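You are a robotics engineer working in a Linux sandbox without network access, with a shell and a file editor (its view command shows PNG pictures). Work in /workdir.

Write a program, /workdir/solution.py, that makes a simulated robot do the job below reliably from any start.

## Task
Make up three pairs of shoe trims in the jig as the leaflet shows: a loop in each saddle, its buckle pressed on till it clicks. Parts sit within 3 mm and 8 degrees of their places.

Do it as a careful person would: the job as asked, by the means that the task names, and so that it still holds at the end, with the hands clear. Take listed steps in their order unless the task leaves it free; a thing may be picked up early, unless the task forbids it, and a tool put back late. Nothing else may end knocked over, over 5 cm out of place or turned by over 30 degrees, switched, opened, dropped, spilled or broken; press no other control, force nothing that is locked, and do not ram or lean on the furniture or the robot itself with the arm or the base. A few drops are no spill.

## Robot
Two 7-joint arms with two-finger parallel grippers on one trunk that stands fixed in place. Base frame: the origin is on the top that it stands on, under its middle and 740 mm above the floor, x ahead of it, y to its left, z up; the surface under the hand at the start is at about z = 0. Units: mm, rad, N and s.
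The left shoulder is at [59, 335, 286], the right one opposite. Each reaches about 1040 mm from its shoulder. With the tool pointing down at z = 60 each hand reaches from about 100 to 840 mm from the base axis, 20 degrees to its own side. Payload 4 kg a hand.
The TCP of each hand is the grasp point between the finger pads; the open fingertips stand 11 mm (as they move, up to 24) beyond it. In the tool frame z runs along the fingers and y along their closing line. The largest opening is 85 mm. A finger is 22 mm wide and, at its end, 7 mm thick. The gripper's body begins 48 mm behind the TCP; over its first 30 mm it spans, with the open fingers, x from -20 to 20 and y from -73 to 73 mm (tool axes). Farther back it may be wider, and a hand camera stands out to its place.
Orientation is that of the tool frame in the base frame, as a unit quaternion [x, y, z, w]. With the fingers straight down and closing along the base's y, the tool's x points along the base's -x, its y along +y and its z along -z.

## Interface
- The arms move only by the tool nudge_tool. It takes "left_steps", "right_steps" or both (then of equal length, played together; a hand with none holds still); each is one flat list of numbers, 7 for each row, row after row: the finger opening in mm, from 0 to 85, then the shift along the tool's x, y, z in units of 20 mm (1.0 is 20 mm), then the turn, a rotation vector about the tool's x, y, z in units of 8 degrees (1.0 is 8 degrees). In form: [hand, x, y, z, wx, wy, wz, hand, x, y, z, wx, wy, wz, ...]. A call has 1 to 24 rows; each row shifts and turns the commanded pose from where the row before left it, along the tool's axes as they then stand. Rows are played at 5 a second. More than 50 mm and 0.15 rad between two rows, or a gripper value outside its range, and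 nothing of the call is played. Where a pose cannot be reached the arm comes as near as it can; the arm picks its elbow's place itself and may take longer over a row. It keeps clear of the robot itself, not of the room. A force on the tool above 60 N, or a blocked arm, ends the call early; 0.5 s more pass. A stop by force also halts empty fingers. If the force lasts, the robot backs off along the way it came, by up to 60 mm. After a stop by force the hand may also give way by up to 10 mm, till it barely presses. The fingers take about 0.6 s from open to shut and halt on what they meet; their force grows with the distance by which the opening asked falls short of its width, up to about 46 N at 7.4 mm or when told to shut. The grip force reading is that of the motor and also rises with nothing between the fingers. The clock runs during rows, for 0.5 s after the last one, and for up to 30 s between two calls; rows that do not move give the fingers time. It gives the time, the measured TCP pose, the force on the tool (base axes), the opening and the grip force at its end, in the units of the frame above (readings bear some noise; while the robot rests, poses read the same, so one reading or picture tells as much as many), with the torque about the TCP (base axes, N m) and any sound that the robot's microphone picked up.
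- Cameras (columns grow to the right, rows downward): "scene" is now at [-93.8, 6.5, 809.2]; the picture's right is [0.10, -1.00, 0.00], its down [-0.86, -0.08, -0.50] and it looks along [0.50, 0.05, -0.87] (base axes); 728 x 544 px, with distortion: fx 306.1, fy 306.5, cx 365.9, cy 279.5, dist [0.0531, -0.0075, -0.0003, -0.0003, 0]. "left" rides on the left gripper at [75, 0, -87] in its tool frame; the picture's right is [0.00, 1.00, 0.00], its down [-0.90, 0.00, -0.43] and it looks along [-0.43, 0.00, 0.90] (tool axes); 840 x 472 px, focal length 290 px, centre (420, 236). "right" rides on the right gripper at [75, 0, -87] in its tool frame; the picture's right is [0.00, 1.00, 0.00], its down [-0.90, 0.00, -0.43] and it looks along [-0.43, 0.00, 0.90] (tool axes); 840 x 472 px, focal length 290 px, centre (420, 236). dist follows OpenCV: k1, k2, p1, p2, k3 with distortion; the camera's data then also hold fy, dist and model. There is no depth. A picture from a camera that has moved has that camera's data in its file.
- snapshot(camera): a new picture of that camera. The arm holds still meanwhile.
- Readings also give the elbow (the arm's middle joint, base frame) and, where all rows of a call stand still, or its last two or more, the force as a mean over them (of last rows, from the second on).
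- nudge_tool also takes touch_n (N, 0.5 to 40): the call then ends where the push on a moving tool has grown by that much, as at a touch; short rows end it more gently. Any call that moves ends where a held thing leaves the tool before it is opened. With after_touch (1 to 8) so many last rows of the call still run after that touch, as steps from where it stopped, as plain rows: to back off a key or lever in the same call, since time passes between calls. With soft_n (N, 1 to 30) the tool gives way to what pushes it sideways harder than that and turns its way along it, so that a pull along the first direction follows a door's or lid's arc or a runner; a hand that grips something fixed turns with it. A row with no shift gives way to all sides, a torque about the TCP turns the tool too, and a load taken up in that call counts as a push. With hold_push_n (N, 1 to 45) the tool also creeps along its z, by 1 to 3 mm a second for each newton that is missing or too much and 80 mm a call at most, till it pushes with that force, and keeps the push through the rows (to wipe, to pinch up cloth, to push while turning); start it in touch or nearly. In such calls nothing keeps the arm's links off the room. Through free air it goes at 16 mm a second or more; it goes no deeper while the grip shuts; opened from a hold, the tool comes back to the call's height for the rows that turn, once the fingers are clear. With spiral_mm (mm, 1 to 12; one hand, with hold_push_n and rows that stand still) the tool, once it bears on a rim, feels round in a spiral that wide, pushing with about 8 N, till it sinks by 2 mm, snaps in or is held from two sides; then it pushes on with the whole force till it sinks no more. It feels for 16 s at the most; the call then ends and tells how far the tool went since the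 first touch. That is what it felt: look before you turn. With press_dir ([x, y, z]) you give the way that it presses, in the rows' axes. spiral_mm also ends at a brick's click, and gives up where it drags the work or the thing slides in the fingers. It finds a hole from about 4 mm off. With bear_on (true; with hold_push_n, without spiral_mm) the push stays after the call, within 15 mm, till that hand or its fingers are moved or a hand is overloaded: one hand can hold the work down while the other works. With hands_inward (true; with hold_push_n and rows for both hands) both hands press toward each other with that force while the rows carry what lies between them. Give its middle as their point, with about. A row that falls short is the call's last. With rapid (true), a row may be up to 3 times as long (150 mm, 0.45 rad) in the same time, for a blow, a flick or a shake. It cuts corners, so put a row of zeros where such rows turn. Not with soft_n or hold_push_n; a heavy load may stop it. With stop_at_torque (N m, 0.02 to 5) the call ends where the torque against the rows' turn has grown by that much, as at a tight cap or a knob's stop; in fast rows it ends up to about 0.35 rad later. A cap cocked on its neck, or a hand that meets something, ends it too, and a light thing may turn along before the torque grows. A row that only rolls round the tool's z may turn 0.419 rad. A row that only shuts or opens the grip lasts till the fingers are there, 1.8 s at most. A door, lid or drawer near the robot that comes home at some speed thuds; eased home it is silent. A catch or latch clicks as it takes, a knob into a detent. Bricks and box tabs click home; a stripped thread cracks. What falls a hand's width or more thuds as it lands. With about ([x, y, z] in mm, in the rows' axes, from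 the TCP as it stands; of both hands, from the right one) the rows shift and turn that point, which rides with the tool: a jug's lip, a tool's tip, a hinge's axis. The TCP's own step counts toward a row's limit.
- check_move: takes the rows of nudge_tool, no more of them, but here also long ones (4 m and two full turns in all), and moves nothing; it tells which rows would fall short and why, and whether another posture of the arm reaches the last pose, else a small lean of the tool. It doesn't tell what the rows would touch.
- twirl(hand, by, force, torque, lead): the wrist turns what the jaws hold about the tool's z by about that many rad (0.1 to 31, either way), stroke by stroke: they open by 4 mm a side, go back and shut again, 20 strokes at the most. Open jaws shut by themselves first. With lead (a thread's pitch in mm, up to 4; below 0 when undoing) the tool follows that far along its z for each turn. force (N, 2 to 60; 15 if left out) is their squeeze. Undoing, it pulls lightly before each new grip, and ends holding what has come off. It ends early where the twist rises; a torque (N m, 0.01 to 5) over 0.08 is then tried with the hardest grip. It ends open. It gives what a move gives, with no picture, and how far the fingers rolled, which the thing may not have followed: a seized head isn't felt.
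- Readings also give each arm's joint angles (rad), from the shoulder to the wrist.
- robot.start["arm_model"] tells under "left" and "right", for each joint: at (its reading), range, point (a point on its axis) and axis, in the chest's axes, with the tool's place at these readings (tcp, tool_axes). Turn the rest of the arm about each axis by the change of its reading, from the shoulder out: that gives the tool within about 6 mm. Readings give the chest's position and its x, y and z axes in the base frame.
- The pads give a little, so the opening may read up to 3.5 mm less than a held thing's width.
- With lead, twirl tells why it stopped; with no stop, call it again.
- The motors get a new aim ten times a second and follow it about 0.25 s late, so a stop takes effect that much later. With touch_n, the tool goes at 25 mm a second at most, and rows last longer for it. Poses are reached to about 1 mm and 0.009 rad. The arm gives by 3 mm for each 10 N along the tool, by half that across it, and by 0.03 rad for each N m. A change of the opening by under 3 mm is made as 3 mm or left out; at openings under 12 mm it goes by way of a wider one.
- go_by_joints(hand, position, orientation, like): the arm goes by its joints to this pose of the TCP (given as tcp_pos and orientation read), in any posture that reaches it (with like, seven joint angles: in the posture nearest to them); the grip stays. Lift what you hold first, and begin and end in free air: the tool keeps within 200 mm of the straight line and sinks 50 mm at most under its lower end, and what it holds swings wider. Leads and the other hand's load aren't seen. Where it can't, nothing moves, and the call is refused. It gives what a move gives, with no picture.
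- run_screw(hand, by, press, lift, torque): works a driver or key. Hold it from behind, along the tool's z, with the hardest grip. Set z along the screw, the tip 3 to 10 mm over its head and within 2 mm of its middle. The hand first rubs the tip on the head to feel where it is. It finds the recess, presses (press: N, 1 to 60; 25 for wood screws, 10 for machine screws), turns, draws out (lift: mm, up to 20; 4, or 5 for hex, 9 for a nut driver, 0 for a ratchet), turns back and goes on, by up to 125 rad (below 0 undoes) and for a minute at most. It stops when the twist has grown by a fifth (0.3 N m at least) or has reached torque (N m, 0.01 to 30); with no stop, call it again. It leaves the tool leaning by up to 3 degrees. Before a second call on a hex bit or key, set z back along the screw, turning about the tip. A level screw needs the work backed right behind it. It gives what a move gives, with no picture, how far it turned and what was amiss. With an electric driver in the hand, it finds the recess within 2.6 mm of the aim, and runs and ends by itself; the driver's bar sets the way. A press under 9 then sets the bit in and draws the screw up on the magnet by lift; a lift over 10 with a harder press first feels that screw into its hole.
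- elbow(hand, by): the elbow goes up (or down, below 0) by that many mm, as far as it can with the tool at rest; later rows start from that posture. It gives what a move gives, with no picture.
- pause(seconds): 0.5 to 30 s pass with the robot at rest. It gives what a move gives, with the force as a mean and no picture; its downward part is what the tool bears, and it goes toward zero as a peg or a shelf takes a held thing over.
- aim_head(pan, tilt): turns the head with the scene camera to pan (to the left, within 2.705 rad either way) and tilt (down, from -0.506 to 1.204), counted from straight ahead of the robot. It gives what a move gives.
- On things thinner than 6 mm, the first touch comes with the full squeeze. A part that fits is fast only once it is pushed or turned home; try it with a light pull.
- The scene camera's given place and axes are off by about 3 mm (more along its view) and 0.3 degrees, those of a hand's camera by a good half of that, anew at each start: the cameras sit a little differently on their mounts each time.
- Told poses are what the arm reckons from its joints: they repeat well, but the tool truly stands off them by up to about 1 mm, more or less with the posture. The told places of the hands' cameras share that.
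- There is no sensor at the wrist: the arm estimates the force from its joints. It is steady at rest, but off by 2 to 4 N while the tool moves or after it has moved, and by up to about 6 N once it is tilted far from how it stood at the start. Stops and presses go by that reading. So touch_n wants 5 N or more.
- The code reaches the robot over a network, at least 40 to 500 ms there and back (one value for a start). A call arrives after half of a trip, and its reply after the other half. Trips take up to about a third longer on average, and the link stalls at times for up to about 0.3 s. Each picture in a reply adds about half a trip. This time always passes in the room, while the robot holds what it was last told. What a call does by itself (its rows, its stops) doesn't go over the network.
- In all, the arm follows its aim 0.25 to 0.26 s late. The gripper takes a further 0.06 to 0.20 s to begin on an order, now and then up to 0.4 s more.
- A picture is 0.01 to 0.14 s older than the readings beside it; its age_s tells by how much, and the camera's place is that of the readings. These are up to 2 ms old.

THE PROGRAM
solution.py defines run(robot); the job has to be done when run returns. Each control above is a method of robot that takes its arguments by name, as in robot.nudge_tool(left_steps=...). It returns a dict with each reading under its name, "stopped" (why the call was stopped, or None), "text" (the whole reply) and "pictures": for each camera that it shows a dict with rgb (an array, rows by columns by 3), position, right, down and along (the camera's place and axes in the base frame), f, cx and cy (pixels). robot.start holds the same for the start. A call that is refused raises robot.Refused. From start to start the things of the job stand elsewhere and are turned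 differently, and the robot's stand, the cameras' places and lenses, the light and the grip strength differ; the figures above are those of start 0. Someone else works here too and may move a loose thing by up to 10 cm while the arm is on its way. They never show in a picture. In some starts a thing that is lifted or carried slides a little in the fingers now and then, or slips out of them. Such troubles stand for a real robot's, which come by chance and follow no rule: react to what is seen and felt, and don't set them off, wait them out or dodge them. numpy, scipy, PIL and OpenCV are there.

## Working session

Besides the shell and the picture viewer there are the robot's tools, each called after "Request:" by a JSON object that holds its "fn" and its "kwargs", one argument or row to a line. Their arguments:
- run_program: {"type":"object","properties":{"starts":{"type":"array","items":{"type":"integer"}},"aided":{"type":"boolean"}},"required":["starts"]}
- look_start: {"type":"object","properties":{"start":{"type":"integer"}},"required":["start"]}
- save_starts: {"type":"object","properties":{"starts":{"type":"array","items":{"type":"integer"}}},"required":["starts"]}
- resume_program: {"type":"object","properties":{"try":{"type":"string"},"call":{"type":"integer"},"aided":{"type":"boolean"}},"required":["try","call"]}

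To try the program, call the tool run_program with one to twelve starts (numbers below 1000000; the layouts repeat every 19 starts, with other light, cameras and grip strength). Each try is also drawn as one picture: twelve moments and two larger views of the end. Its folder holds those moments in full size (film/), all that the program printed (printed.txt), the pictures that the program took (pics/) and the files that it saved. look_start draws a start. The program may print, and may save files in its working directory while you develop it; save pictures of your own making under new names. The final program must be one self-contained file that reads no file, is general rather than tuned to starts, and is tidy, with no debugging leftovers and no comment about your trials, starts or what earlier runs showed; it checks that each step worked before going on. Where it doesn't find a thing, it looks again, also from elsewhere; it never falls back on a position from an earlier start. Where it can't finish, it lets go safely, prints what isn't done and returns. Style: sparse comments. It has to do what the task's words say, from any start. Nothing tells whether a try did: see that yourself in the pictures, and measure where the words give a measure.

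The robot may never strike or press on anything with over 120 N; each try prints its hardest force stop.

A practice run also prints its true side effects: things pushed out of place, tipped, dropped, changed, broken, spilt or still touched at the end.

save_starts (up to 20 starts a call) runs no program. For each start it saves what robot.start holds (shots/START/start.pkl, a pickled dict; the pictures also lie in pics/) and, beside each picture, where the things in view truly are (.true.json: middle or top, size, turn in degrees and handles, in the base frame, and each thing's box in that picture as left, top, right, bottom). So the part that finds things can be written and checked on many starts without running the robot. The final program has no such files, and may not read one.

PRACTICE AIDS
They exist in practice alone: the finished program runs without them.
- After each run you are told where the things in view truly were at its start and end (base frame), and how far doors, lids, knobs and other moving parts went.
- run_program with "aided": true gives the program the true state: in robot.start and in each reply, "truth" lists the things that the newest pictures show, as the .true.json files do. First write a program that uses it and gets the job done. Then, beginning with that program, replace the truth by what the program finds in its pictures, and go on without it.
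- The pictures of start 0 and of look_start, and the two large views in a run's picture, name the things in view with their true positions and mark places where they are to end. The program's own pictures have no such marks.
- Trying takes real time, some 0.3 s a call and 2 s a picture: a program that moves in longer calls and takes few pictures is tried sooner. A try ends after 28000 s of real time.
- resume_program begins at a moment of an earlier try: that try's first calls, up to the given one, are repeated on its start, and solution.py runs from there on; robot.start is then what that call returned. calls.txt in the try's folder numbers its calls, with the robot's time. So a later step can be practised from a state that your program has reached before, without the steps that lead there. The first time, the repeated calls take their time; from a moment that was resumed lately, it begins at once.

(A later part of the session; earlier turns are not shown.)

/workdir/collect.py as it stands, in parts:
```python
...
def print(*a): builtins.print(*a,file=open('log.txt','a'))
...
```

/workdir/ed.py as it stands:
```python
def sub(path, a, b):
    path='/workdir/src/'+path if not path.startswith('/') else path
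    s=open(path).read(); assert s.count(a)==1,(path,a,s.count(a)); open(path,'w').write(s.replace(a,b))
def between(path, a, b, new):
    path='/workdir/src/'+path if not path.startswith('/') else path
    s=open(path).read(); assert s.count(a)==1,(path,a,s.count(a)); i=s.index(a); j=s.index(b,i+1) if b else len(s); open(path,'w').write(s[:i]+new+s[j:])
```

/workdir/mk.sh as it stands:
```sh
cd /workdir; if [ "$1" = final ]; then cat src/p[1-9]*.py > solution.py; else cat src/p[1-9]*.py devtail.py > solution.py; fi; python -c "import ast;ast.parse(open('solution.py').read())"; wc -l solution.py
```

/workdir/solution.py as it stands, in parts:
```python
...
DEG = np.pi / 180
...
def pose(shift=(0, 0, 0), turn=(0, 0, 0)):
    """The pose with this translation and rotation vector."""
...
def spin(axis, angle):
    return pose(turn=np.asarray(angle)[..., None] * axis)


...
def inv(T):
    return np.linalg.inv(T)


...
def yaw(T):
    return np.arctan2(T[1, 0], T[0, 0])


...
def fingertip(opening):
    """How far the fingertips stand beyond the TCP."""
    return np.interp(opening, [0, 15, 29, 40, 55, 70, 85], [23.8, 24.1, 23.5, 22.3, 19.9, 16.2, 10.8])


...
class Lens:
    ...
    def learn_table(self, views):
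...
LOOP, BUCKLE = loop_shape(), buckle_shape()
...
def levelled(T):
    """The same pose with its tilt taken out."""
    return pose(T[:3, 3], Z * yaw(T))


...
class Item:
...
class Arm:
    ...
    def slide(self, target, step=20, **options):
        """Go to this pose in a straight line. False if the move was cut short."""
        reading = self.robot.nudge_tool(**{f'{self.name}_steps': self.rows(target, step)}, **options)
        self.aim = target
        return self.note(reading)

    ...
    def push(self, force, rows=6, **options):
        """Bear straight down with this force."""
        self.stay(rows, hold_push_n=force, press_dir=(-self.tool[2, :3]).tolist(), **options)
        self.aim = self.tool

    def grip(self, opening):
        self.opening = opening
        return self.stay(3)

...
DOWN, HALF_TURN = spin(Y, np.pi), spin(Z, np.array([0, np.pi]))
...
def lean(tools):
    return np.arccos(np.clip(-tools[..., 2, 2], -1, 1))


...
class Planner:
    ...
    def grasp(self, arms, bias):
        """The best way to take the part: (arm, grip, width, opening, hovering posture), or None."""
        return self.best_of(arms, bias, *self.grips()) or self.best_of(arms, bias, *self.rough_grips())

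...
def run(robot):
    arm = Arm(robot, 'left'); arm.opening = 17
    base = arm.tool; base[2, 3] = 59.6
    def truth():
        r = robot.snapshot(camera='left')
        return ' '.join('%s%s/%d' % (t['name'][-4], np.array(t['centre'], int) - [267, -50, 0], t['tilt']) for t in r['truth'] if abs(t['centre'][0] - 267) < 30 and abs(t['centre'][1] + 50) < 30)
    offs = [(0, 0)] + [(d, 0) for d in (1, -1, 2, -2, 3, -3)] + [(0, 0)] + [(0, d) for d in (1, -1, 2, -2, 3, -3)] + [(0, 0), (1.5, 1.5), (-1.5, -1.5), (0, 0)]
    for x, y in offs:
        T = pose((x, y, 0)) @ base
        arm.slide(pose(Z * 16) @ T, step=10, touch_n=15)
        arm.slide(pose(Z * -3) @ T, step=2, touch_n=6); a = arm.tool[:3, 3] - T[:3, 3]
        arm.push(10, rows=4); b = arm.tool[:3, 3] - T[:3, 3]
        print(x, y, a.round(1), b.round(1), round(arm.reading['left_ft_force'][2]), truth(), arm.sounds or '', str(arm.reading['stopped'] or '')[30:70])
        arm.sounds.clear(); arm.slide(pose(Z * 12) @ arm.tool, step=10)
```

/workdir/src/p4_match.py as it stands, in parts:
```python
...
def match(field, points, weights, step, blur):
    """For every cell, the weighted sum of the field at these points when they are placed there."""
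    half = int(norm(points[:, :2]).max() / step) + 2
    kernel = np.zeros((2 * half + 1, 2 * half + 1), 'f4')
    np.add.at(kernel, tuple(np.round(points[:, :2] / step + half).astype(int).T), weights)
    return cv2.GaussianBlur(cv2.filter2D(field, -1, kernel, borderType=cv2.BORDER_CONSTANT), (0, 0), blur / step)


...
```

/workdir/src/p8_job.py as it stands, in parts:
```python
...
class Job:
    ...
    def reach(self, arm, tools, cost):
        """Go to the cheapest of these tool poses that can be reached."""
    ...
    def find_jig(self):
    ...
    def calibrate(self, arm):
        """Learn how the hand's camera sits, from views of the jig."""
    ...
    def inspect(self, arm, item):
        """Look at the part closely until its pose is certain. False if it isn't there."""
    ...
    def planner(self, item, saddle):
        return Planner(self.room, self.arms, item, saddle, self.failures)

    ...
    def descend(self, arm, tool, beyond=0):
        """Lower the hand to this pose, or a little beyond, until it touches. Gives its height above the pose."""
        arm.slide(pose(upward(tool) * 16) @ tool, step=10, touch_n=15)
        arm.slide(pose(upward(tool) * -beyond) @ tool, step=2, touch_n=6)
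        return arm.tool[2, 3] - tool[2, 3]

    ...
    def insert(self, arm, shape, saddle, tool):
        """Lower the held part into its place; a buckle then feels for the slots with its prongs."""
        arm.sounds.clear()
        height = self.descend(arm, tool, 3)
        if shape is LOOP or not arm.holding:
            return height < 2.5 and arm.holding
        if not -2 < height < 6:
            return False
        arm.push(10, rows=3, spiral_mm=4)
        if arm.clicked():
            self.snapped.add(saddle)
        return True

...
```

Request:
{"fn": "resume_program", "kwargs": {
  "try": "037_start192",
  "call": 516,
  "aided": true
}}

```text
start 192: the program ran to its end; ended at 1201 s after 90 calls; force stops 0; side effects: tj buckle silver0 is still touched; picture: runs/039_start192/film.png
truly, at the start (base frame, mm): slotted loop middle [236.0, 313.0, 6.0], turned 64.0 degrees; slotted loop middle [171.0, 153.0, 6.0], turned -87.0 degrees; slotted loop middle [238.0, 128.0, 24.0], turned -92.0 degrees; slotted loop middle [436.0, 47.0, 6.0], turned -63.0 degrees; slotted loop middle [308.0, 288.0, 6.0], turned 94.0 degrees; slotted loop middle [368.0, 151.0, 24.0], turned -18.0 degrees; pronged buckle middle [253.0, -378.0, 23.0], turned 29.0 degrees; pronged buckle middle [268.0, -229.0, 23.0], turned 30.0 degrees; pronged buckle middle [191.0, -275.0, 23.0], turned 31.0 degrees; pronged buckle middle [299.0, -280.0, 23.0], turned 32.0 degrees; pronged buckle middle [222.0, -326.0, 23.0], turned 33.0 degrees; pronged buckle middle [330.0, -332.0, 23.0], turned 34.0 degrees; buckle rest middle [260.0, -303.0, 9.0], turned -59.0 degrees; leaflet middle [603.0, -59.0, 133.0], turned -85.0 degrees; loop rest middle [319.0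, 159.0, 9.0], turned -90.0 degrees; gauge peg middle [355.0, 366.0, 45.0], turned -90.0 degrees
truly, at the end (base frame, mm): slotted loop middle [267.0, 14.0, 32.0], turned 0.0 degrees; slotted loop middle [355.0, 14.0, 32.0], turned 0.0 degrees; slotted loop middle [356.0, -50.0, 32.0], turned -180.0 degrees; slotted loop middle [267.0, -50.0, 32.0], turned 0.0 degrees; slotted loop middle [267.0, -114.0, 32.0], turned 0.0 degrees; slotted loop middle [355.0, -114.0, 32.0], turned 0.0 degrees; pronged buckle middle [355.0, 14.0, 38.0], turned 179.0 degrees; pronged buckle middle [267.0, 14.0, 38.0], turned 0.0 degrees; pronged buckle middle [265.0, -49.0, 50.0], turned 3.0 degrees; pronged buckle middle [356.0, -50.0, 38.0], turned 0.0 degrees; pronged buckle middle [355.0, -114.0, 38.0], turned 1.0 degrees; pronged buckle middle [330.0, -332.0, 23.0], turned 34.0 degrees; loop rest middle [319.0, 159.0, 9.0], turned -90.0 degrees; buckle rest middle [260.0, -303.0, 9.0], turned -59.0 degrees; leather swatch middle [279.0, -700.0, 19.0], turned -90.0 degrees; leather swatch middle [357.0, -700.0, 19.0], turned -90.0 degrees
0 0 [0.7 0.1 1.6] [1.3 0.  1.1] 10 l[ 0  0 32]/0 c[ 1  0 39]/0  
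1 0 [-0.9 -0.2  2.1] [-0.2 -0.4  1.1] 10 l[ 0  0 32]/0 c[ 0 -1 39]/0  
-1 0 [-0.8 -0.2  3.5] [ 0.1 -1.   3.6] 9 l[ 0 -1 32]/0 c[-2 -1 41]/1  
2 0 [-1.1  0.3  1.8] [-0.7  0.2  1. ] 9 l[ 0  0 32]/0 c[ 0  0 39]/0  
-2 0 [-0.1  0.5  3.5] [ 0.3 -0.8  3.6] 11 l[ 0 -1 32]/0 c[-3 -1 41]/1  
3 0 [-0.7  1.4  3.4] [-0.9  0.5  1.4] 10 l[ 1  0 32]/0 c[ 1  0 40]/2  
-3 0 [0.9 0.9 3.9] [ 0.8 -0.2  3.7] 10 l[ 0 -1 32]/0 c[-3  0 42]/2  
0 0 [-0.2  1.7  3.6] [0.7 0.6 2.4] 2 l[ 0  1 32]/0 c[ 0  1 40]/2  
0 1 [-1.1  0.2  3.7] [-0.3 -0.9  3.5] 10 l[ 0  0 32]/0 c[-1  0 42]/1  
0 -1 [-0.5  1.1  3.7] [0.4 1.  1.2] 11 l[-1  0 32]/0 c[-1  0 39]/1  
0 2 [-1.4  0.   3.4] [ 0.  -1.6  3.4] 12 l[ 0 -1 32]/0 c[-1  0 42]/1  
0 -2 [-1.1  2.1  3.4] [-0.9  1.3  3.3] 9 l[ 0 -1 32]/0 c[-2 -1 42]/2  
0 3 [-0.2  0.3  3.4] [ 0.4 -1.1  3.3] 7 l[ 0  0 32]/0 c[-1  2 42]/1  
0 -3 [-0.9  2.3  3.1] [-1.9 -0.8  1.8] 4 l[ 0  0 32]/0 c[-2 -2 41]/2  
0 0 [0.8 2.5 2.3] [1.4 2.5 1.6] 10 l[ 0 -1 32]/0 c[ 0  2 41]/1  
1.5 1.5 [ 0.  -0.5  2.3] [ 0.1 -1.3  1.4] 9 l[ 0  0 32]/1 c[ 0  0 41]/1  
-1.5 -1.5 [-0.1  1.4  2.1] [0.7 1.  1.5] 12 l[ 0  0 32]/0 c[-2 -1 41]/2  
0 0 [-0.7  0.   2. ] [-0.1  0.   1. ] 6 l[ 0  0 32]/0 c[-1  0 41]/2
```

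```bash
cd /workdir; cat >> /tmp/sp.py <<'E'
print('#####')
for r in R:
    if r[4][2]<-1.5 and r[0][:3].strip('/')>='02':
        d=glob.glob('/workdir/runs/*'+r[0].strip('/'))[0]; L=open(d+'/log.txt').read().split('\n')
        hl=[x for x in L if re.match(r'  #(\d+) held',x) and r[1]-8<int(x.split()[0][1:])<r[1]]
        pl=[x for x in L if re.match(r'  #(\d+) lower',x) and r[1]+5<int(x.split()[0][1:])<r[1]+16]
        f=lambda s: re.sub(' +',' ',s)
        print(r[0][-10:],r[2],r[4].round(1),r[3][:4],r[7],'|',f(hl[-1].split('tool')[1].split('roll')[0]+hl[-1].split('err')[-1]) if hl else '', '| sits',f(r[8].split('buckle')[-1].split('y')[0])[2:], '| pr',pl[0].split()[3] if pl else '')
E
python /tmp/sp.py | sed -n '/#####/,$p' | cut -c1-170
```

```text
#####
024_start1 1.9 [ 0.8 -1.2 -3.4] sank False |  [ 0.5 0.3 21.1] pitch -0.0 [-0.4 -0.4 -0. ] -0.7 tilt 0 | sits  [-0.5 0.3 0.5]  | pr -0.7
024_start1 1.4 [-1.5 -0.8 -1.9]    False |  [-0.1 -1.1 21.2] pitch -0.3 [ 1. -1.1 0.5] 0.3 tilt 0 | sits  [-1.1 0.1 0.9]  | pr -0.7
27_start10 3.2 [-2.8  0.6 -1.9]    False |  [ 0.1 0.5 21.3] pitch 0.1 [-0.6 0.6 0.9] -1.5 tilt 0 | sits  [-0.4 0.1 1.5]  | pr -0.9
27_start14 1.9 [ 0.2  0.3 -1.7]    False |  [-0.5 -0.9 21.8] pitch -0.2 [ 0.2 0.8 -0.2] -0.1 tilt 0 | sits  [-0.1 -0.3 2.2]  | pr -0.1
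27_start14 4.0 [-0.2  0.5 -1.9] sank False |  [ 1.5 0.6 21.3] pitch 0.2 [-0.7 1. 0.6] 1.3 tilt 1 | sits  [ 0.8 -0. 1.5]  | pr -0.0
27_start15 1.9 [-1.3 -1.  -1.7] sank False |  [-0.7 0.1 21.6] pitch 0.0 [ 0.8 0.5 -0.6] -0.5 tilt 0 | sits  [-1. -0.2 1. ]  | pr -0.4
27_start17 1.4 [-0.1  1.5 -1.6]    False |  [ 0.2 0.5 21.4] pitch -0.1 [-0.1 -0.1 -0.3] -1.8 tilt 1 | sits  [-0.1 -0.1 1.1]  | pr -0.8
027_start6 1.9 [ 0.  -1.7 -1.7]    False |  [ 0.4 -1.1 21.3] pitch -0.1 [-1.7 -1.4 1. ] -1.1 tilt 0 | sits  [0.6 0.1 3. ]  | pr -0.1
027_start7 2.6 [-0.2  0.7 -4.3]    False |  [-0.2 0.9 20.9] pitch -0.1 [-0.9 -0.6 0.1] -0.9 tilt 1 | sits  [-0.2 -0. 1.8]  | pr 0.2
028_start2 3.2 [-0.1 -0.3 -3.9]    False |  [ 0.3 -0.6 22. ] pitch -0.0 [ 0.1 -0.8 0.1] -0.1 tilt 0 | sits  [ 0.5 -0.2 0.9]  | pr -1.2
028_start9 3.6 [-0.2  1.  -1.7] sank False |  [-0.1 0.3 21.3] pitch 0.0 [-0.3 0.3 -0.1] 0.3 tilt 5 | sits  [0.3 0. 1.1]  | pr -0.7
028_start9 2.2 [-2.8  2.2 -2.1] sank False |  [-0.5 -0.5 21.7] pitch -0.1 #1197 held w28.5 part-in-tool [-0.5 -0.5 21.7] pitch -0.1 roll 0.1 | was part-in-tool [-0.7 -0.2
32_start40 3.5 [-4.5 -1.  -4.5] sank False |  [-0.2 -0.2 20.9] pitch -0.1 [-0. 1. -4.] -0.4 tilt 1 | sits  [-1.7 -0.3 -0.4]  | pr 
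32_start44 1.7 [-0.7 -1.2 -2.8]    False |  [ 0.4 0.2 21.3] pitch -0.1 [-1.5 0.6 0.6] -0.1 tilt 0 | sits  [-0.7 -0.1 1.1]  | pr -0.6
32_start47 2.3 [ 0.2  1.2 -3. ]    False |  [-0.1 0.9 21.5] pitch 0.0 [-0.2 1.3 0.8] -2.5 tilt 1 | sits  [0.8 0.3 2.1]  | pr -1.3
32_start51 2.0 [-0.4 -1.4 -1.9]    False |  [-0.4 0.9 21.1] pitch 0.1 [-0.6 -0.4 0.6] -0.4 tilt 0 | sits  [-0. -0. 1.1]  | pr -0.7
32_start54 1.7 [ 0.7 -0.8 -2.1]    False |  [-0.8 -0.2 21.9] pitch 0.0 [ 0.4 -0.2 0.2] -2.0 tilt 0 | sits  [-0.5 0.3 2. ]  | pr -0.9
32_start54 1.7 [ 0.5 -3.9 -2.4] sank False |  [ 1. -1.1 21.3] pitch 0.1 [0.8 0.9 0.5] -0.0 tilt 0 | sits  [-0.1 -0.1 0.9]  | pr -0.8
35_start57 1.8 [-1.  -0.7 -1.9]    False |  [ 0.4 -0.5 21.4] pitch -0.1 [-0.3 -1.6 0. ] -0.0 tilt 0 | sits  [-0.3 -0. 0.7]  | pr -0.3
35_start59 2.5 [ 0.  -1.7 -2.7] sank False |  [ 1. -0.1 22. ] pitch -12.0 [-0.1 -0.1 0.4] -0.2 tilt 0 | sits  [ 0.4 -0.3 1.3]  | pr -0.5
35_start59 1.8 [-6.8 -0.9 -3.6]    False |  [ 0.8 -0.3 21.6] pitch 0.1 [0.2 0.9 0.1] -3.6 tilt 0 | sits  [-0.9 -0.2 1.2]  | pr -0.6
35_start63 2.5 [-0.9  0.3 -3.6]    False |  [-1.3 0.9 20.9] pitch 0.1 #849 held w28.9 part-in-tool [-1.3 0.9 20.9] pitch 0.1 roll 0.1 | was part-in-tool [ 0.5 -0.9 20.8] 
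35_start63 3.5 [ 1.6 -2.4 -2.3]    False |  [ 1.8 -1.4 21.8] pitch 0.2 #886 held w28.9 part-in-tool [ 1.8 -1.4 21.8] pitch 0.2 roll -0.0 | was part-in-tool [ 0.2 -2.2 21.
35_start67 4.7 [-2.1  1.9 -2.5]    False |  [ 1.3 0.5 20.9] pitch -0.0 [-1.1 -0.1 1.7] 1.5 tilt 1 | sits  [ 0.8 -0.2 0.9]  | pr -1.0
35_start67 3.9 [-0.8 -0.3 -2.3]    False |  [ 0.6 0.5 20.9] pitch -0.2 [-0.2 0. 0.7] 1.1 tilt 0 | sits  [0.1 0.3 1.7]  | pr -1.0
35_start67 1.9 [-1.3 -2.5 -3.2] sank True |  [ 0.5 -0.8 21.6] pitch 0.0 [ 0.3 -0.3 0.7] 0.2 tilt 1 | sits  [-0.7 0. 0.3]  | pr 
35_start70 2.7 [-1.5 -1.  -1.9] sank False |  [-1. 0.4 21.1] pitch 0.0 #604 held w28.8 part-in-tool [-1. 0.4 21.1] pitch 0.0 roll 0.1 | was part-in-tool [-0.2 0.4 21.1] p
36_start46 4.3 [-0.7 -0.8 -1.8] sank False |  [ 1.1 0.5 21. ] pitch 0.1 [-0.9 0.5 1. ] -1.3 tilt 0 | sits  [-0.2 -0.2 1.5]  | pr -0.7
36_start54 2.0 [ 0.2  1.5 -3.9]    False |  [-0.8 -0.5 21. ] pitch 0.1 [ 1.2 0.2 -0.5] 1.1 tilt 4 | sits  [-0.4 -0. 0.5]  | pr -0.7
36_start77 3.4 [-1.4  0.4 -2.8]    False |  [ 0.9 0.1 21.6] pitch 0.1 [-0.9 0.2 0.3] -0.1 tilt 0 | sits  [-0.3 0.2 1.7]  | pr -0.4
36_start77 2.3 [-1.7  0.4 -7.9] sank False |  [-0.1 -1.5 21.2] pitch 5.9 [-1. -1.7 -0.4] 0.9 tilt 1 | sits  [-0.9 -0.3 -3.6]  | pr -2.5
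```

```bash
cd /workdir; python - <<'E'
from ed import *
sub('p8_job.py','''        """Lower the held part into its place; a buckle then feels for the slots with its prongs."""''','''        """Lower the held part into its place. A buckle whose prongs stay on top of the loop feels for the slots."""''')
sub('p8_job.py','''        arm.push(10, rows=3, spiral_mm=4)
''','''        arm.push(10, rows=4)
        if arm.holding and arm.tool[2, 3] - tool[2, 3] > 2.3:
            arm.push(10, rows=3, spiral_mm=3.5)
''')
E
cat src/p[1-9]*.py > solution.py; cat >> solution.py <<'E'


def run(robot):
    job = Job(robot); job.find_jig(); arm = job.arms[1]
    arm.lens.learn_table(job.calibrate(arm))
    item = Item(BUCKLE, 'silver', pose([274, -84, 17])); job.room.loose = [item]
    def truth():
        r = robot.snapshot(camera='right')
        return ' '.join('%s y%d t%d' % (np.array(t['centre'], int) - [267, -82, 0], t['yaw'], t['tilt']) for t in r['truth'] if 'buck' in t['name'] and abs(t['centre'][0] - 267) < 30 and abs(t['centre'][1] + 82) < 22)
    print(job.inspect(arm, item), item.pose[:3, 3].round(1), truth())
    plan = job.planner(item, 4).grasp([arm], lambda a: 0)
    if plan: print('plan', plan[2:4], (item.pose @ plan[1])[:3, 3].round(1), round(lean(item.pose @ plan[1]) / DEG), round(yaw(item.pose @ plan[1]) / DEG))
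    for rise, close in ((2.3, 43), (1, 43), (0, 43), (0, 50), (1, 50), (1, 0)):
        if not job.inspect(arm, item): print('lost'); break
        local = inv(job.room.jig) @ item.pose
        tools = job.room.jig @ pose([local[0, 3], -32, 12 + fingertip(64)], Z * np.pi / 2) @ HALF_TURN @ DOWN
        arm.grip(64); job.reach(arm, pose(Z * 70) @ tools, 0)
        tool = tools[(tools[:, :3, 0] @ arm.tool[:3, 0]).argmax()]
        h = job.descend(arm, tool, 3); off = (arm.tool - tool)[:2, 3].round(1)
        arm.slide(pose(Z * rise) @ arm.aim, step=2); h2 = arm.tool[2, 3] - tool[2, 3]
        arm.grip(close); w = arm.width; F = arm.reading['right_ft_force']; h3 = arm.tool[2, 3] - tool[2, 3]; T = arm.aim
        arm.slide(pose(Z * 8) @ T, step=3)
        print(rise, close, 'h %.1f %.1f %.1f' % (h, h2, h3), off, 'w', w, F, '-> w', arm.width, truth())
        arm.slide(pose(Z * 3) @ T, step=3, touch_n=6); arm.grip(62); arm.aim = arm.tool; arm.slide(pose(Z * 75) @ arm.aim)
E
```

```text
(no output)
```

Request:
{"fn": "resume_program", "kwargs": {
  "try": "037_start192",
  "call": 528,
  "aided": true
}}

```text
start 192: the program ran to its end; ended at 1336 s after 125 calls; force stops 1, the hardest at 60 N; side effects: none; picture: runs/040_start192/film.png
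truly, at the start (base frame, mm): slotted loop middle [236.0, 313.0, 6.0], turned 64.0 degrees; slotted loop middle [171.0, 153.0, 6.0], turned -87.0 degrees; slotted loop middle [238.0, 128.0, 24.0], turned -92.0 degrees; slotted loop middle [436.0, 47.0, 6.0], turned -63.0 degrees; slotted loop middle [308.0, 288.0, 6.0], turned 94.0 degrees; slotted loop middle [368.0, 151.0, 24.0], turned -18.0 degrees; pronged buckle middle [253.0, -378.0, 23.0], turned 29.0 degrees; pronged buckle middle [268.0, -229.0, 23.0], turned 30.0 degrees; pronged buckle middle [191.0, -275.0, 23.0], turned 31.0 degrees; pronged buckle middle [299.0, -280.0, 23.0], turned 32.0 degrees; pronged buckle middle [222.0, -326.0, 23.0], turned 33.0 degrees; pronged buckle middle [330.0, -332.0, 23.0], turned 34.0 degrees; buckle rest middle [260.0, -303.0, 9.0], turned -59.0 degrees; leaflet middle [603.0, -59.0, 133.0], turned -85.0 degrees; loop rest middle [319.0, 159.0, 9.0], turned -90.0 degrees; gauge peg middle [355.0, 366.0, 45.0], turned -90.0 degrees
truly, at the end (base frame, mm): slotted loop middle [267.0, 14.0, 32.0], turned 0.0 degrees; slotted loop middle [355.0, 14.0, 32.0], turned 0.0 degrees; slotted loop middle [356.0, -50.0, 32.0], turned -180.0 degrees; slotted loop middle [266.0, -13.0, 28.0], turned 3.0 degrees; slotted loop middle [267.0, -114.0, 32.0], turned 0.0 degrees; slotted loop middle [355.0, -114.0, 32.0], turned 0.0 degrees; pronged buckle middle [355.0, 14.0, 38.0], turned 179.0 degrees; pronged buckle middle [267.0, 14.0, 38.0], turned 0.0 degrees; pronged buckle middle [271.0, -84.0, 17.0], turned 6.0 degrees; pronged buckle middle [356.0, -50.0, 38.0], turned 0.0 degrees; pronged buckle middle [355.0, -114.0, 38.0], turned 1.0 degrees; pronged buckle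 middle [330.0, -332.0, 23.0], turned 34.0 degrees; buckle rest middle [260.0, -303.0, 9.0], turned -59.0 degrees; loop rest middle [319.0, 159.0, 9.0], turned -90.0 degrees; fine hole punch middle [305.0, 454.0, 34.0], turned -90.0 degrees; wide hole punch middle [355.0, 454.0, 34.0], turned -90.0 degrees
True [268.6 -82.1  16.7] [ 1 -1 17] y15 t0
plan (np.float64(55.2), np.float64(68.2)) [268.6 -81.1  32.9] 0 90
2.3 43 h 0.0 2.5 8.7 [0.3 0.1] w 41.6 [-1.9, -1.0, 11.9] -> w 43.6 [ 2 -1 17] y14 t0
1 43 h 0.2 1.1 8.7 [0.4 0.4] w 42.8 [-0.7, 0.0, 16.0] -> w 41.9 [ 3 -1 17] y12 t0
0 43 h -0.2 -0.2 8.0 [0.2 0.1] w 42.5 [-0.5, -1.8, 18.7] -> w 41.2 [ 5 -1 17] y8 t0
0 50 h 2.1 0.2 4.9 [0.  0.2] w 51.7 [-2.3, 0.3, 9.2] -> w 50.8 [ 6 -1 17] y7 t0
1 50 h 0.1 1.2 5.8 [-0.   0.5] w 50.4 [0.0, 1.1, 2.0] -> w 50.4 [ 7 -2 17] y7 t0
1 0 h 0.7 0.7 15.0 [ 0.2 -0.1] w 0.0 [-0.9, 0.1, 31.6] -> w 0.0 [ 7 -2 16] y6 t0
```

```bash
cd /workdir; cat src/p[1-9]*.py > solution.py; cat >> solution.py <<'E'


def run(robot):
    job = Job(robot); job.find_jig(); arm = job.arms[1]
    arm.lens.learn_table(job.calibrate(arm))
    item = Item(BUCKLE, 'silver', pose([274, -84, 17])); job.room.loose = [item]
    def truth():
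        r = robot.snapshot(camera='right')
        return ' '.join('%s y%d t%d' % (np.array(t['centre'], int) - [267, -82, 0], t['yaw'], t['tilt']) for t in r['truth'] if 'buck' in t['name'] and abs(t['centre'][0] - 267) < 30 and abs(t['centre'][1] + 82) < 22)
    for pitch, corner, side in ((30, 4, 1), (20, 5, 1), (12, 7, 1), (38, 2, 1), (25, 4, -1), (20, 4, -1), (0, 11, 1)):
        if not job.inspect(arm, item): print('lost'); break
        B = levelled(item.pose); B = B if B[0, 0] > 0 else B @ spin(Z, np.pi)
        tools = B @ pose([0, side * corner, -3.6]) @ spin(X, -side * pitch * DEG) @ pose([0, -side * 11, fingertip(21)], Z * np.pi / 2) @ HALF_TURN @ DOWN
        arm.grip(25)
        if not job.reach(arm, pose(Z * 70) @ tools, 0): print('no reach'); continue
        tool = tools[(tools[:, :3, 0] @ arm.tool[:3, 0]).argmax()]
        h = job.descend(arm, tool); off = (arm.tool - tool)[:2, 3].round(1)
        arm.grip(9); w = arm.width; F = arm.reading['right_ft_force']; h3 = arm.tool[2, 3] - tool[2, 3]; T = arm.aim
        arm.slide(pose(Z * 8) @ T, step=3)
        print(pitch, corner, side, 'h %.1f %.1f' % (h, h3), off, 'w', w, F, '-> w', arm.width, truth())
        arm.slide(pose(Z * 1) @ T, step=3, touch_n=6); arm.grip(25); arm.aim = arm.tool; arm.slide(pose(Z * 75) @ arm.aim); print('   after', truth())
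E
```

```text
(no output)
```

Request:
{"fn": "resume_program", "kwargs": {
  "try": "037_start192",
  "call": 528,
  "aided": true
}}

```text
start 192: the program ran to its end; ended at 1357 s after 138 calls; force stops 0; side effects: none; picture: runs/041_start192/film.png
truly, at the start (base frame, mm): slotted loop middle [236.0, 313.0, 6.0], turned 64.0 degrees; slotted loop middle [171.0, 153.0, 6.0], turned -87.0 degrees; slotted loop middle [238.0, 128.0, 24.0], turned -92.0 degrees; slotted loop middle [436.0, 47.0, 6.0], turned -63.0 degrees; slotted loop middle [308.0, 288.0, 6.0], turned 94.0 degrees; slotted loop middle [368.0, 151.0, 24.0], turned -18.0 degrees; pronged buckle middle [253.0, -378.0, 23.0], turned 29.0 degrees; pronged buckle middle [268.0, -229.0, 23.0], turned 30.0 degrees; pronged buckle middle [191.0, -275.0, 23.0], turned 31.0 degrees; pronged buckle middle [299.0, -280.0, 23.0], turned 32.0 degrees; pronged buckle middle [222.0, -326.0, 23.0], turned 33.0 degrees; pronged buckle middle [330.0, -332.0, 23.0], turned 34.0 degrees; buckle rest middle [260.0, -303.0, 9.0], turned -59.0 degrees; leaflet middle [603.0, -59.0, 133.0], turned -85.0 degrees; loop rest middle [319.0, 159.0, 9.0], turned -90.0 degrees; gauge peg middle [355.0, 366.0, 45.0], turned -90.0 degrees
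truly, at the end (base frame, mm): slotted loop middle [267.0, 14.0, 32.0], turned 0.0 degrees; slotted loop middle [355.0, 14.0, 32.0], turned 0.0 degrees; slotted loop middle [356.0, -50.0, 32.0], turned -180.0 degrees; slotted loop middle [266.0, -13.0, 28.0], turned 3.0 degrees; slotted loop middle [267.0, -114.0, 32.0], turned 0.0 degrees; slotted loop middle [355.0, -114.0, 32.0], turned 0.0 degrees; pronged buckle middle [355.0, 14.0, 38.0], turned 179.0 degrees; pronged buckle middle [267.0, 14.0, 38.0], turned 0.0 degrees; pronged buckle middle [267.0, -83.0, 17.0], turned 15.0 degrees; pronged buckle middle [356.0, -50.0, 38.0], turned 0.0 degrees; pronged buckle middle [355.0, -114.0, 38.0], turned 1.0 degrees; pronged buckle middle [330.0, -332.0, 23.0], turned 34.0 degrees; buckle rest middle [260.0, -303.0, 9.0], turned -59.0 degrees; loop rest middle [319.0, 159.0, 9.0], turned -90.0 degrees; fine hole punch middle [305.0, 454.0, 34.0], turned -90.0 degrees; wide hole punch middle [355.0, 454.0, 34.0], turned -90.0 degrees
30 4 1 h 14.0 14.0 [0.2 0.4] w 8.8 [1.9, 0.0, -0.4] -> w 8.8 [ 1 -1 17] y15 t0
   after [ 1 -1 17] y15 t0
20 5 1 h 16.8 16.5 [0.3 1.1] w 9.5 [1.0, -1.2, -2.7] -> w 9.5 [ 1 -1 17] y15 t0
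   after [ 1 -1 17] y15 t0
12 7 1 h 19.3 18.0 [0.2 1. ] w 9.2 [2.5, 1.6, -1.0] -> w 9.2 [ 1 -1 17] y15 t0
   after [ 1 -1 17] y15 t0
38 2 1 h 11.8 11.7 [ 0.2 -0.2] w 8.5 [0.9, -1.4, -3.0] -> w 8.5 [ 1 -1 17] y15 t0
   after [ 1 -1 17] y15 t0
25 4 -1 h 5.5 8.1 [-0.5 -0.7] w 9.5 [0.9, 1.0, 7.4] -> w 9.5 [ 2  0 17] y15 t0
   after [ 0 -1 17] y15 t0
20 4 -1 h 5.3 8.1 [-0.4  0.2] w 8.5 [-1.7, 1.5, 10.7] -> w 8.8 [ 1 -1 17] y15 t0
   after [ 1 -1 17] y15 t0
0 11 1 h 5.7 8.2 [-0.2 -0. ] w 7.2 [0.1, -0.9, 4.6] -> w 7.2 [ 1 -1 17] y15 t0
   after [ 0 -1 17] y15 t0
```

```bash
cd /workdir; sed -i 's/^LIMIT, CHAOS = .*/LIMIT, CHAOS = 3000, 0/' devtail.py; sh mk.sh
```

```text
1811 solution.py
```

Request:
{"fn": "run_program", "kwargs": {
  "starts": [197,198,199,200,201,202,203],
  "aided": true
}}

```text
start 197: the program ran to its end; ended at 997 s after 472 calls; force stops 1, the hardest at 60 N; side effects: none; picture: runs/042_start197/film.png
truly, at the start (base frame, mm): slotted loop middle [378.0, 176.0, 6.0], turned -82.0 degrees; slotted loop middle [191.0, 391.0, 6.0], turned -145.0 degrees; slotted loop middle [131.0, 243.0, 9.0], turned 127.0 degrees; slotted loop middle [143.0, 13.0, 12.0], turned -14.0 degrees; slotted loop middle [292.0, 291.0, 24.0], turned -74.0 degrees; slotted loop middle [130.0, 124.0, 12.0], turned 55.0 degrees; pronged buckle middle [260.0, -268.0, 23.0], turned -3.0 degrees; pronged buckle middle [352.0, -150.0, 23.0], turned -2.0 degrees; pronged buckle middle [262.0, -148.0, 23.0], turned -1.0 degrees; pronged buckle middle [351.0, -210.0, 23.0], turned 0.0 degrees; pronged buckle middle [261.0, -208.0, 23.0], turned 1.0 degrees; pronged buckle middle [350.0, -270.0, 23.0], turned 2.0 degrees; leaflet middle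 [529.0, -21.0, 133.0], turned -92.0 degrees; buckle rest middle [306.0, -209.0, 9.0], turned -91.0 degrees; loop rest middle [255.0, 270.0, 9.0], turned -90.0 degrees; gauge peg middle [305.0, 466.0, 45.0], turned -90.0 degrees
truly, at the end (base frame, mm): slotted loop middle [217.0, 114.0, 32.0], turned 180.0 degrees; slotted loop middle [306.0, 114.0, 32.0], turned -180.0 degrees; slotted loop middle [305.0, 50.0, 32.0], turned 180.0 degrees; slotted loop middle [217.0, 50.0, 32.0], turned 0.0 degrees; slotted loop middle [305.0, -14.0, 32.0], turned 180.0 degrees; slotted loop middle [217.0, -14.0, 32.0], turned 180.0 degrees; pronged buckle middle [306.0, 114.0, 38.0], turned 0.0 degrees; pronged buckle middle [217.0, 114.0, 38.0], turned 1.0 degrees; pronged buckle middle [305.0, 50.0, 38.0], turned 1.0 degrees; pronged buckle middle [217.0, 50.0, 38.0], turned 1.0 degrees; pronged buckle middle [305.0, -14.0, 38.0], turned 0.0 degrees; pronged buckle middle [217.0, -14.0, 38.0], turned 0.0 degrees; wide hole punch middle [305.0, 554.0, 34.0], turned -90.0 degrees; fine hole punch middle [255.0, 554.0, 34.0], turned -90.0 degrees; gauge peg middle [255.0, 510.0, 45.0], turned -90.0 degrees; fine hole punch middle [305.0, 510.0, 34.0], turned -90.0 degrees
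All six trims are made up.

start 198: the program ran to its end; ended at 876 s after 498 calls; force stops 0; side effects: none; picture: runs/042_start198/film.png
truly, at the start (base frame, mm): slotted loop middle [165.0, 306.0, 6.0], turned 104.0 degrees; slotted loop middle [469.0, 400.0, 12.0], turned 97.0 degrees; slotted loop middle [391.0, 260.0, 15.0], turned 59.0 degrees; slotted loop middle [413.0, 171.0, 12.0], turned 111.0 degrees; slotted loop middle [216.0, 450.0, 6.0], turned -44.0 degrees; slotted loop middle [484.0, 299.0, 9.0], turned 73.0 degrees; pronged buckle middle [284.0, -230.0, 23.0], turned 23.0 degrees; pronged buckle middle [314.0, -83.0, 23.0], turned 24.0 degrees; pronged buckle middle [233.0, -121.0, 23.0], turned 25.0 degrees; pronged buckle middle [340.0, -137.0, 23.0], turned 26.0 degrees; pronged buckle middle [259.0, -175.0, 23.0], turned 27.0 degrees; pronged buckle middle [365.0, -191.0, 23.0], turned 28.0 degrees; leaflet middle [578.0, 13.0, 133.0], turned -88.0 degrees; loop rest middle [372.0, 347.0, 9.0], turned -92.0 degrees; buckle rest middle [299.0, -156.0, 9.0], turned -65.0 degrees; gauge peg middle [355.0, 516.0, 45.0], turned -90.0 degrees
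truly, at the end (base frame, mm): slotted loop middle [355.0, 164.0, 32.0], turned -180.0 degrees; slotted loop middle [267.0, 164.0, 32.0], turned 0.0 degrees; slotted loop middle [355.0, 100.0, 32.0], turned 0.0 degrees; slotted loop middle [267.0, 100.0, 32.0], turned -180.0 degrees; slotted loop middle [267.0, 36.0, 32.0], turned 0.0 degrees; slotted loop middle [355.0, 36.0, 32.0], turned 0.0 degrees; pronged buckle middle [267.0, 164.0, 38.0], turned -1.0 degrees; pronged buckle middle [355.0, 164.0, 38.0], turned 0.0 degrees; pronged buckle middle [267.0, 100.0, 38.0], turned 0.0 degrees; pronged buckle middle [355.0, 100.0, 38.0], turned 0.0 degrees; pronged buckle middle [355.0, 36.0, 38.0], turned 0.0 degrees; pronged buckle middle [267.0, 36.0, 38.0], turned 0.0 degrees; gauge peg middle [305.0, 560.0, 45.0], turned -90.0 degrees; fine hole punch middle [305.0, 604.0, 34.0], turned -90.0 degrees; wide hole punch middle [355.0, 604.0, 34.0], turned -90.0 degrees; fine hole punch middle [355.0, 560.0, 34.0], turned -90.0 degrees
All six trims are made up.

start 199: the program ran to its end; ended at 932 s after 536 calls; force stops 0; side effects: none; picture: runs/042_start199/film.png
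truly, at the start (base frame, mm): slotted loop middle [284.0, 382.0, 9.0], turned -146.0 degrees; slotted loop middle [131.0, 253.0, 6.0], turned -79.0 degrees; slotted loop middle [264.0, 174.0, 6.0], turned -167.0 degrees; slotted loop middle [369.0, 119.0, 12.0], turned 118.0 degrees; slotted loop middle [375.0, 357.0, 15.0], turned 55.0 degrees; slotted loop middle [399.0, 262.0, 12.0], turned 8.0 degrees; pronged buckle middle [82.0, -209.0, 23.0], turned -13.0 degrees; pronged buckle middle [193.0, -109.0, 23.0], turned -12.0 degrees; pronged buckle middle [105.0, -92.0, 23.0], turned -11.0 degrees; pronged buckle middle [182.0, -168.0, 23.0], turned -10.0 degrees; pronged buckle middle [94.0, -151.0, 23.0], turned -9.0 degrees; pronged buckle middle [170.0, -227.0, 23.0], turned -8.0 degrees; loop rest middle [311.0, 279.0, 9.0], turned -87.0 degrees; leaflet middle [548.0, -22.0, 133.0], turned -84.0 degrees; gauge peg middle [305.0, 466.0, 45.0], turned -90.0 degrees; wide hole punch middle [255.0, 466.0, 34.0], turned -90.0 degrees
truly, at the end (base frame, mm): slotted loop middle [305.0, 114.0, 32.0], turned 180.0 degrees; slotted loop middle [218.0, 114.0, 32.0], turned 0.0 degrees; slotted loop middle [305.0, 50.0, 32.0], turned 180.0 degrees; slotted loop middle [217.0, 50.0, 32.0], turned 0.0 degrees; slotted loop middle [217.0, -14.0, 32.0], turned 0.0 degrees; slotted loop middle [305.0, -14.0, 32.0], turned 0.0 degrees; pronged buckle middle [305.0, 114.0, 38.0], turned 0.0 degrees; pronged buckle middle [218.0, 114.0, 38.0], turned 0.0 degrees; pronged buckle middle [217.0, 50.0, 38.0], turned 0.0 degrees; pronged buckle middle [305.0, 50.0, 38.0], turned 1.0 degrees; pronged buckle middle [305.0, -14.0, 38.0], turned 0.0 degrees; pronged buckle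 middle [217.0, -14.0, 38.0], turned 0.0 degrees; wide hole punch middle [305.0, 554.0, 34.0], turned -90.0 degrees; fine hole punch middle [255.0, 554.0, 34.0], turned -90.0 degrees; gauge peg middle [255.0, 510.0, 45.0], turned -90.0 degrees; fine hole punch middle [305.0, 510.0, 34.0], turned -90.0 degrees
All six trims are made up.

start 200: the program ran to its end; ended at 846 s after 484 calls; force stops 0; side effects: none; picture: runs/042_start200/film.png
truly, at the start (base frame, mm): slotted loop middle [301.0, 282.0, 24.0], turned 26.0 degrees; slotted loop middle [426.0, 207.0, 6.0], turned 72.0 degrees; slotted loop middle [167.0, 367.0, 6.0], turned 29.0 degrees; slotted loop middle [173.0, 119.0, 6.0], turned -98.0 degrees; slotted loop middle [332.0, 366.0, 10.0], turned -179.0 degrees; slotted loop middle [323.0, -68.0, 15.0], turned 84.0 degrees; pronged buckle middle [239.0, -277.0, 23.0], turned 21.0 degrees; pronged buckle middle [274.0, -131.0, 23.0], turned 22.0 degrees; pronged buckle middle [192.0, -167.0, 23.0], turned 23.0 degrees; pronged buckle middle [298.0, -186.0, 23.0], turned 24.0 degrees; pronged buckle middle [216.0, -222.0, 23.0], turned 25.0 degrees; pronged buckle middle [322.0, -241.0, 23.0], turned 26.0 degrees; leaflet middle [580.0, 68.0, 133.0], turned -94.0 degrees; buckle rest middle [257.0, -204.0, 9.0], turned -67.0 degrees; loop rest middle [311.0, 278.0, 9.0], turned -92.0 degrees; gauge peg middle [355.0, 466.0, 45.0], turned -90.0 degrees
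truly, at the end (base frame, mm): slotted loop middle [355.0, 114.0, 32.0], turned 0.0 degrees; slotted loop middle [267.0, 114.0, 32.0], turned 0.0 degrees; slotted loop middle [355.0, 50.0, 32.0], turned 0.0 degrees; slotted loop middle [267.0, 50.0, 32.0], turned 0.0 degrees; slotted loop middle [267.0, -14.0, 32.0], turned 0.0 degrees; slotted loop middle [355.0, -14.0, 32.0], turned 180.0 degrees; pronged buckle middle [267.0, 114.0, 38.0], turned 0.0 degrees; pronged buckle middle [355.0, 114.0, 38.0], turned 0.0 degrees; pronged buckle middle [267.0, 50.0, 38.0], turned 0.0 degrees; pronged buckle middle [355.0, 50.0, 38.0], turned 1.0 degrees; pronged buckle middle [355.0, -14.0, 38.0], turned 0.0 degrees; pronged buckle middle [267.0, -14.0, 38.0], turned 0.0 degrees; fine hole punch middle [305.0, 554.0, 34.0], turned -90.0 degrees; gauge peg middle [305.0, 510.0, 45.0], turned -90.0 degrees; wide hole punch middle [355.0, 554.0, 34.0], turned -90.0 degrees; fine hole punch middle [355.0, 510.0, 34.0], turned -90.0 degrees
All six trims are made up.

start 201: the program ran to its end; ended at 946 s after 508 calls; force stops 0; side effects: none; picture: runs/042_start201/film.png
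truly, at the start (base frame, mm): slotted loop middle [166.0, 39.0, 6.0], turned -140.0 degrees; slotted loop middle [176.0, 125.0, 6.0], turned -116.0 degrees; slotted loop middle [289.0, 385.0, 6.0], turned -19.0 degrees; slotted loop middle [385.0, 149.0, 14.0], turned 7.0 degrees; slotted loop middle [397.0, 384.0, 6.0], turned 158.0 degrees; slotted loop middle [303.0, 298.0, 18.0], turned -175.0 degrees; pronged buckle middle [175.0, -203.0, 23.0], turned -24.0 degrees; pronged buckle middle [304.0, -126.0, 23.0], turned -23.0 degrees; pronged buckle middle [221.0, -92.0, 23.0], turned -22.0 degrees; pronged buckle middle [281.0, -182.0, 23.0], turned -21.0 degrees; pronged buckle middle [198.0, -147.0, 23.0], turned -20.0 degrees; pronged buckle middle [258.0, -237.0, 23.0], turned -19.0 degrees; leaflet middle [571.0, 119.0, 133.0], turned -92.0 degrees; loop rest middle [312.0, 263.0, 9.0], turned -88.0 degrees; buckle rest middle [239.0, -164.0, 9.0], turned -112.0 degrees; gauge peg middle [355.0, 466.0, 45.0], turned -90.0 degrees
truly, at the end (base frame, mm): slotted loop middle [355.0, 114.0, 32.0], turned -180.0 degrees; slotted loop middle [267.0, 114.0, 32.0], turned -180.0 degrees; slotted loop middle [355.0, 50.0, 32.0], turned 0.0 degrees; slotted loop middle [267.0, 50.0, 32.0], turned 0.0 degrees; slotted loop middle [355.0, -14.0, 32.0], turned 0.0 degrees; slotted loop middle [267.0, -14.0, 32.0], turned 180.0 degrees; pronged buckle middle [355.0, 114.0, 38.0], turned 0.0 degrees; pronged buckle middle [267.0, 114.0, 38.0], turned 0.0 degrees; pronged buckle middle [267.0, 50.0, 38.0], turned 0.0 degrees; pronged buckle middle [355.0, 50.0, 38.0], turned 0.0 degrees; pronged buckle middle [355.0, -14.0, 38.0], turned 0.0 degrees; pronged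 buckle middle [267.0, -14.0, 38.0], turned 0.0 degrees; fine hole punch middle [305.0, 554.0, 34.0], turned -90.0 degrees; gauge peg middle [305.0, 510.0, 45.0], turned -90.0 degrees; wide hole punch middle [355.0, 554.0, 34.0], turned -90.0 degrees; fine hole punch middle [355.0, 510.0, 34.0], turned -90.0 degrees
All six trims are made up.

start 202: the program ran to its end; ended at 929 s after 516 calls; force stops 0; side effects: none; picture: runs/042_start202/film.png
truly, at the start (base frame, mm): slotted loop middle [227.0, 302.0, 6.0], turned 114.0 degrees; slotted loop middle [134.0, 148.0, 20.0], turned 17.0 degrees; slotted loop middle [217.0, 207.0, 16.0], turned 95.0 degrees; slotted loop middle [420.0, -77.0, 12.0], turned 104.0 degrees; slotted loop middle [245.0, 76.0, 11.0], turned 3.0 degrees; slotted loop middle [300.0, 213.0, 12.0], turned -145.0 degrees; pronged buckle middle [213.0, -356.0, 23.0], turned 15.0 degrees; pronged buckle middle [264.0, -215.0, 23.0], turned 16.0 degrees; pronged buckle middle [178.0, -241.0, 23.0], turned 17.0 degrees; pronged buckle middle [281.0, -272.0, 23.0], turned 18.0 degrees; pronged buckle middle [195.0, -298.0, 23.0], turned 19.0 degrees; pronged buckle middle [299.0, -330.0, 23.0], turned 20.0 degrees; leaflet middle [609.0, 21.0, 133.0], turned -91.0 degrees; buckle rest middle [238.0, -285.0, 9.0], turned -73.0 degrees; leather swatch middle [357.0, -700.0, 19.0], turned -90.0 degrees; leather swatch middle [279.0, -700.0, 19.0], turned -90.0 degrees
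truly, at the end (base frame, mm): slotted loop middle [267.0, 14.0, 32.0], turned -180.0 degrees; slotted loop middle [355.0, 14.0, 32.0], turned 0.0 degrees; slotted loop middle [267.0, -50.0, 32.0], turned 180.0 degrees; slotted loop middle [355.0, -50.0, 32.0], turned 180.0 degrees; slotted loop middle [267.0, -114.0, 32.0], turned 0.0 degrees; slotted loop middle [355.0, -114.0, 32.0], turned -180.0 degrees; pronged buckle middle [355.0, 14.0, 38.0], turned 1.0 degrees; pronged buckle middle [267.0, 14.0, 38.0], turned -1.0 degrees; pronged buckle middle [267.0, -50.0, 38.0], turned 1.0 degrees; pronged buckle middle [355.0, -50.0, 38.0], turned 0.0 degrees; pronged buckle middle [267.0, -114.0, 38.0], turned 0.0 degrees; pronged buckle middle [355.0, -114.0, 38.0], turned 0.0 degrees; fine hole punch middle [305.0, 454.0, 34.0], turned -90.0 degrees; wide hole punch middle [355.0, 454.0, 34.0], turned -90.0 degrees; leather swatch middle [279.0, -700.0, 19.0], turned -90.0 degrees; leather swatch middle [357.0, -700.0, 19.0], turned -90.0 degrees
All six trims are made up.

start 203: the program ran to its end; ended at 2024 s after 924 calls; force stops 1, the hardest at 60 N; side effects: none; picture: runs/042_start203/film.png
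truly, at the start (base frame, mm): slotted loop middle [413.0, -313.0, 13.0], turned -107.0 degrees; slotted loop middle [395.0, -124.0, 6.0], turned 108.0 degrees; slotted loop middle [134.0, -398.0, 6.0], turned 7.0 degrees; slotted loop middle [319.0, -190.0, 13.0], turned -1.0 degrees; slotted loop middle [144.0, -114.0, 6.0], turned -124.0 degrees; slotted loop middle [254.0, -120.0, 16.0], turned 83.0 degrees; pronged buckle middle [161.0, -568.0, 23.0], turned -22.0 degrees; pronged buckle middle [287.0, -486.0, 23.0], turned -21.0 degrees; pronged buckle middle [202.0, -455.0, 23.0], turned -20.0 degrees; pronged buckle middle [266.0, -543.0, 23.0], turned -19.0 degrees; pronged buckle middle [181.0, -512.0, 23.0], turned -18.0 degrees; pronged buckle middle [245.0, -599.0, 23.0], turned -17.0 degrees; leaflet middle [575.0, -254.0, 133.0], turned -86.0 degrees; gauge peg middle [355.0, 116.0, 45.0], turned -90.0 degrees; fine hole punch middle [355.0, 160.0, 34.0], turned -90.0 degrees; wide hole punch middle [305.0, 116.0, 34.0], turned -90.0 degrees
truly, at the end (base frame, mm): slotted loop middle [267.0, -236.0, 32.0], turned -180.0 degrees; slotted loop middle [355.0, -236.0, 32.0], turned -180.0 degrees; slotted loop middle [266.0, -300.0, 32.0], turned 0.0 degrees; slotted loop middle [355.0, -300.0, 32.0], turned 0.0 degrees; slotted loop middle [354.0, -364.0, 32.0], turned -180.0 degrees; slotted loop middle [267.0, -364.0, 32.0], turned 0.0 degrees; pronged buckle middle [355.0, -236.0, 38.0], turned 0.0 degrees; pronged buckle middle [267.0, -236.0, 38.0], turned 0.0 degrees; pronged buckle middle [266.0, -300.0, 38.0], turned 0.0 degrees; pronged buckle middle [355.0, -300.0, 38.0], turned 1.0 degrees; pronged buckle middle [267.0, -364.0,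 38.0], turned 1.0 degrees; pronged buckle middle [354.0, -364.0, 38.0], turned 0.0 degrees; buckle rest middle [224.0, -527.0, 9.0], turned -110.0 degrees; leaflet middle [609.0, 390.0, 133.0], turned -90.0 degrees
All six trims are made up.
```

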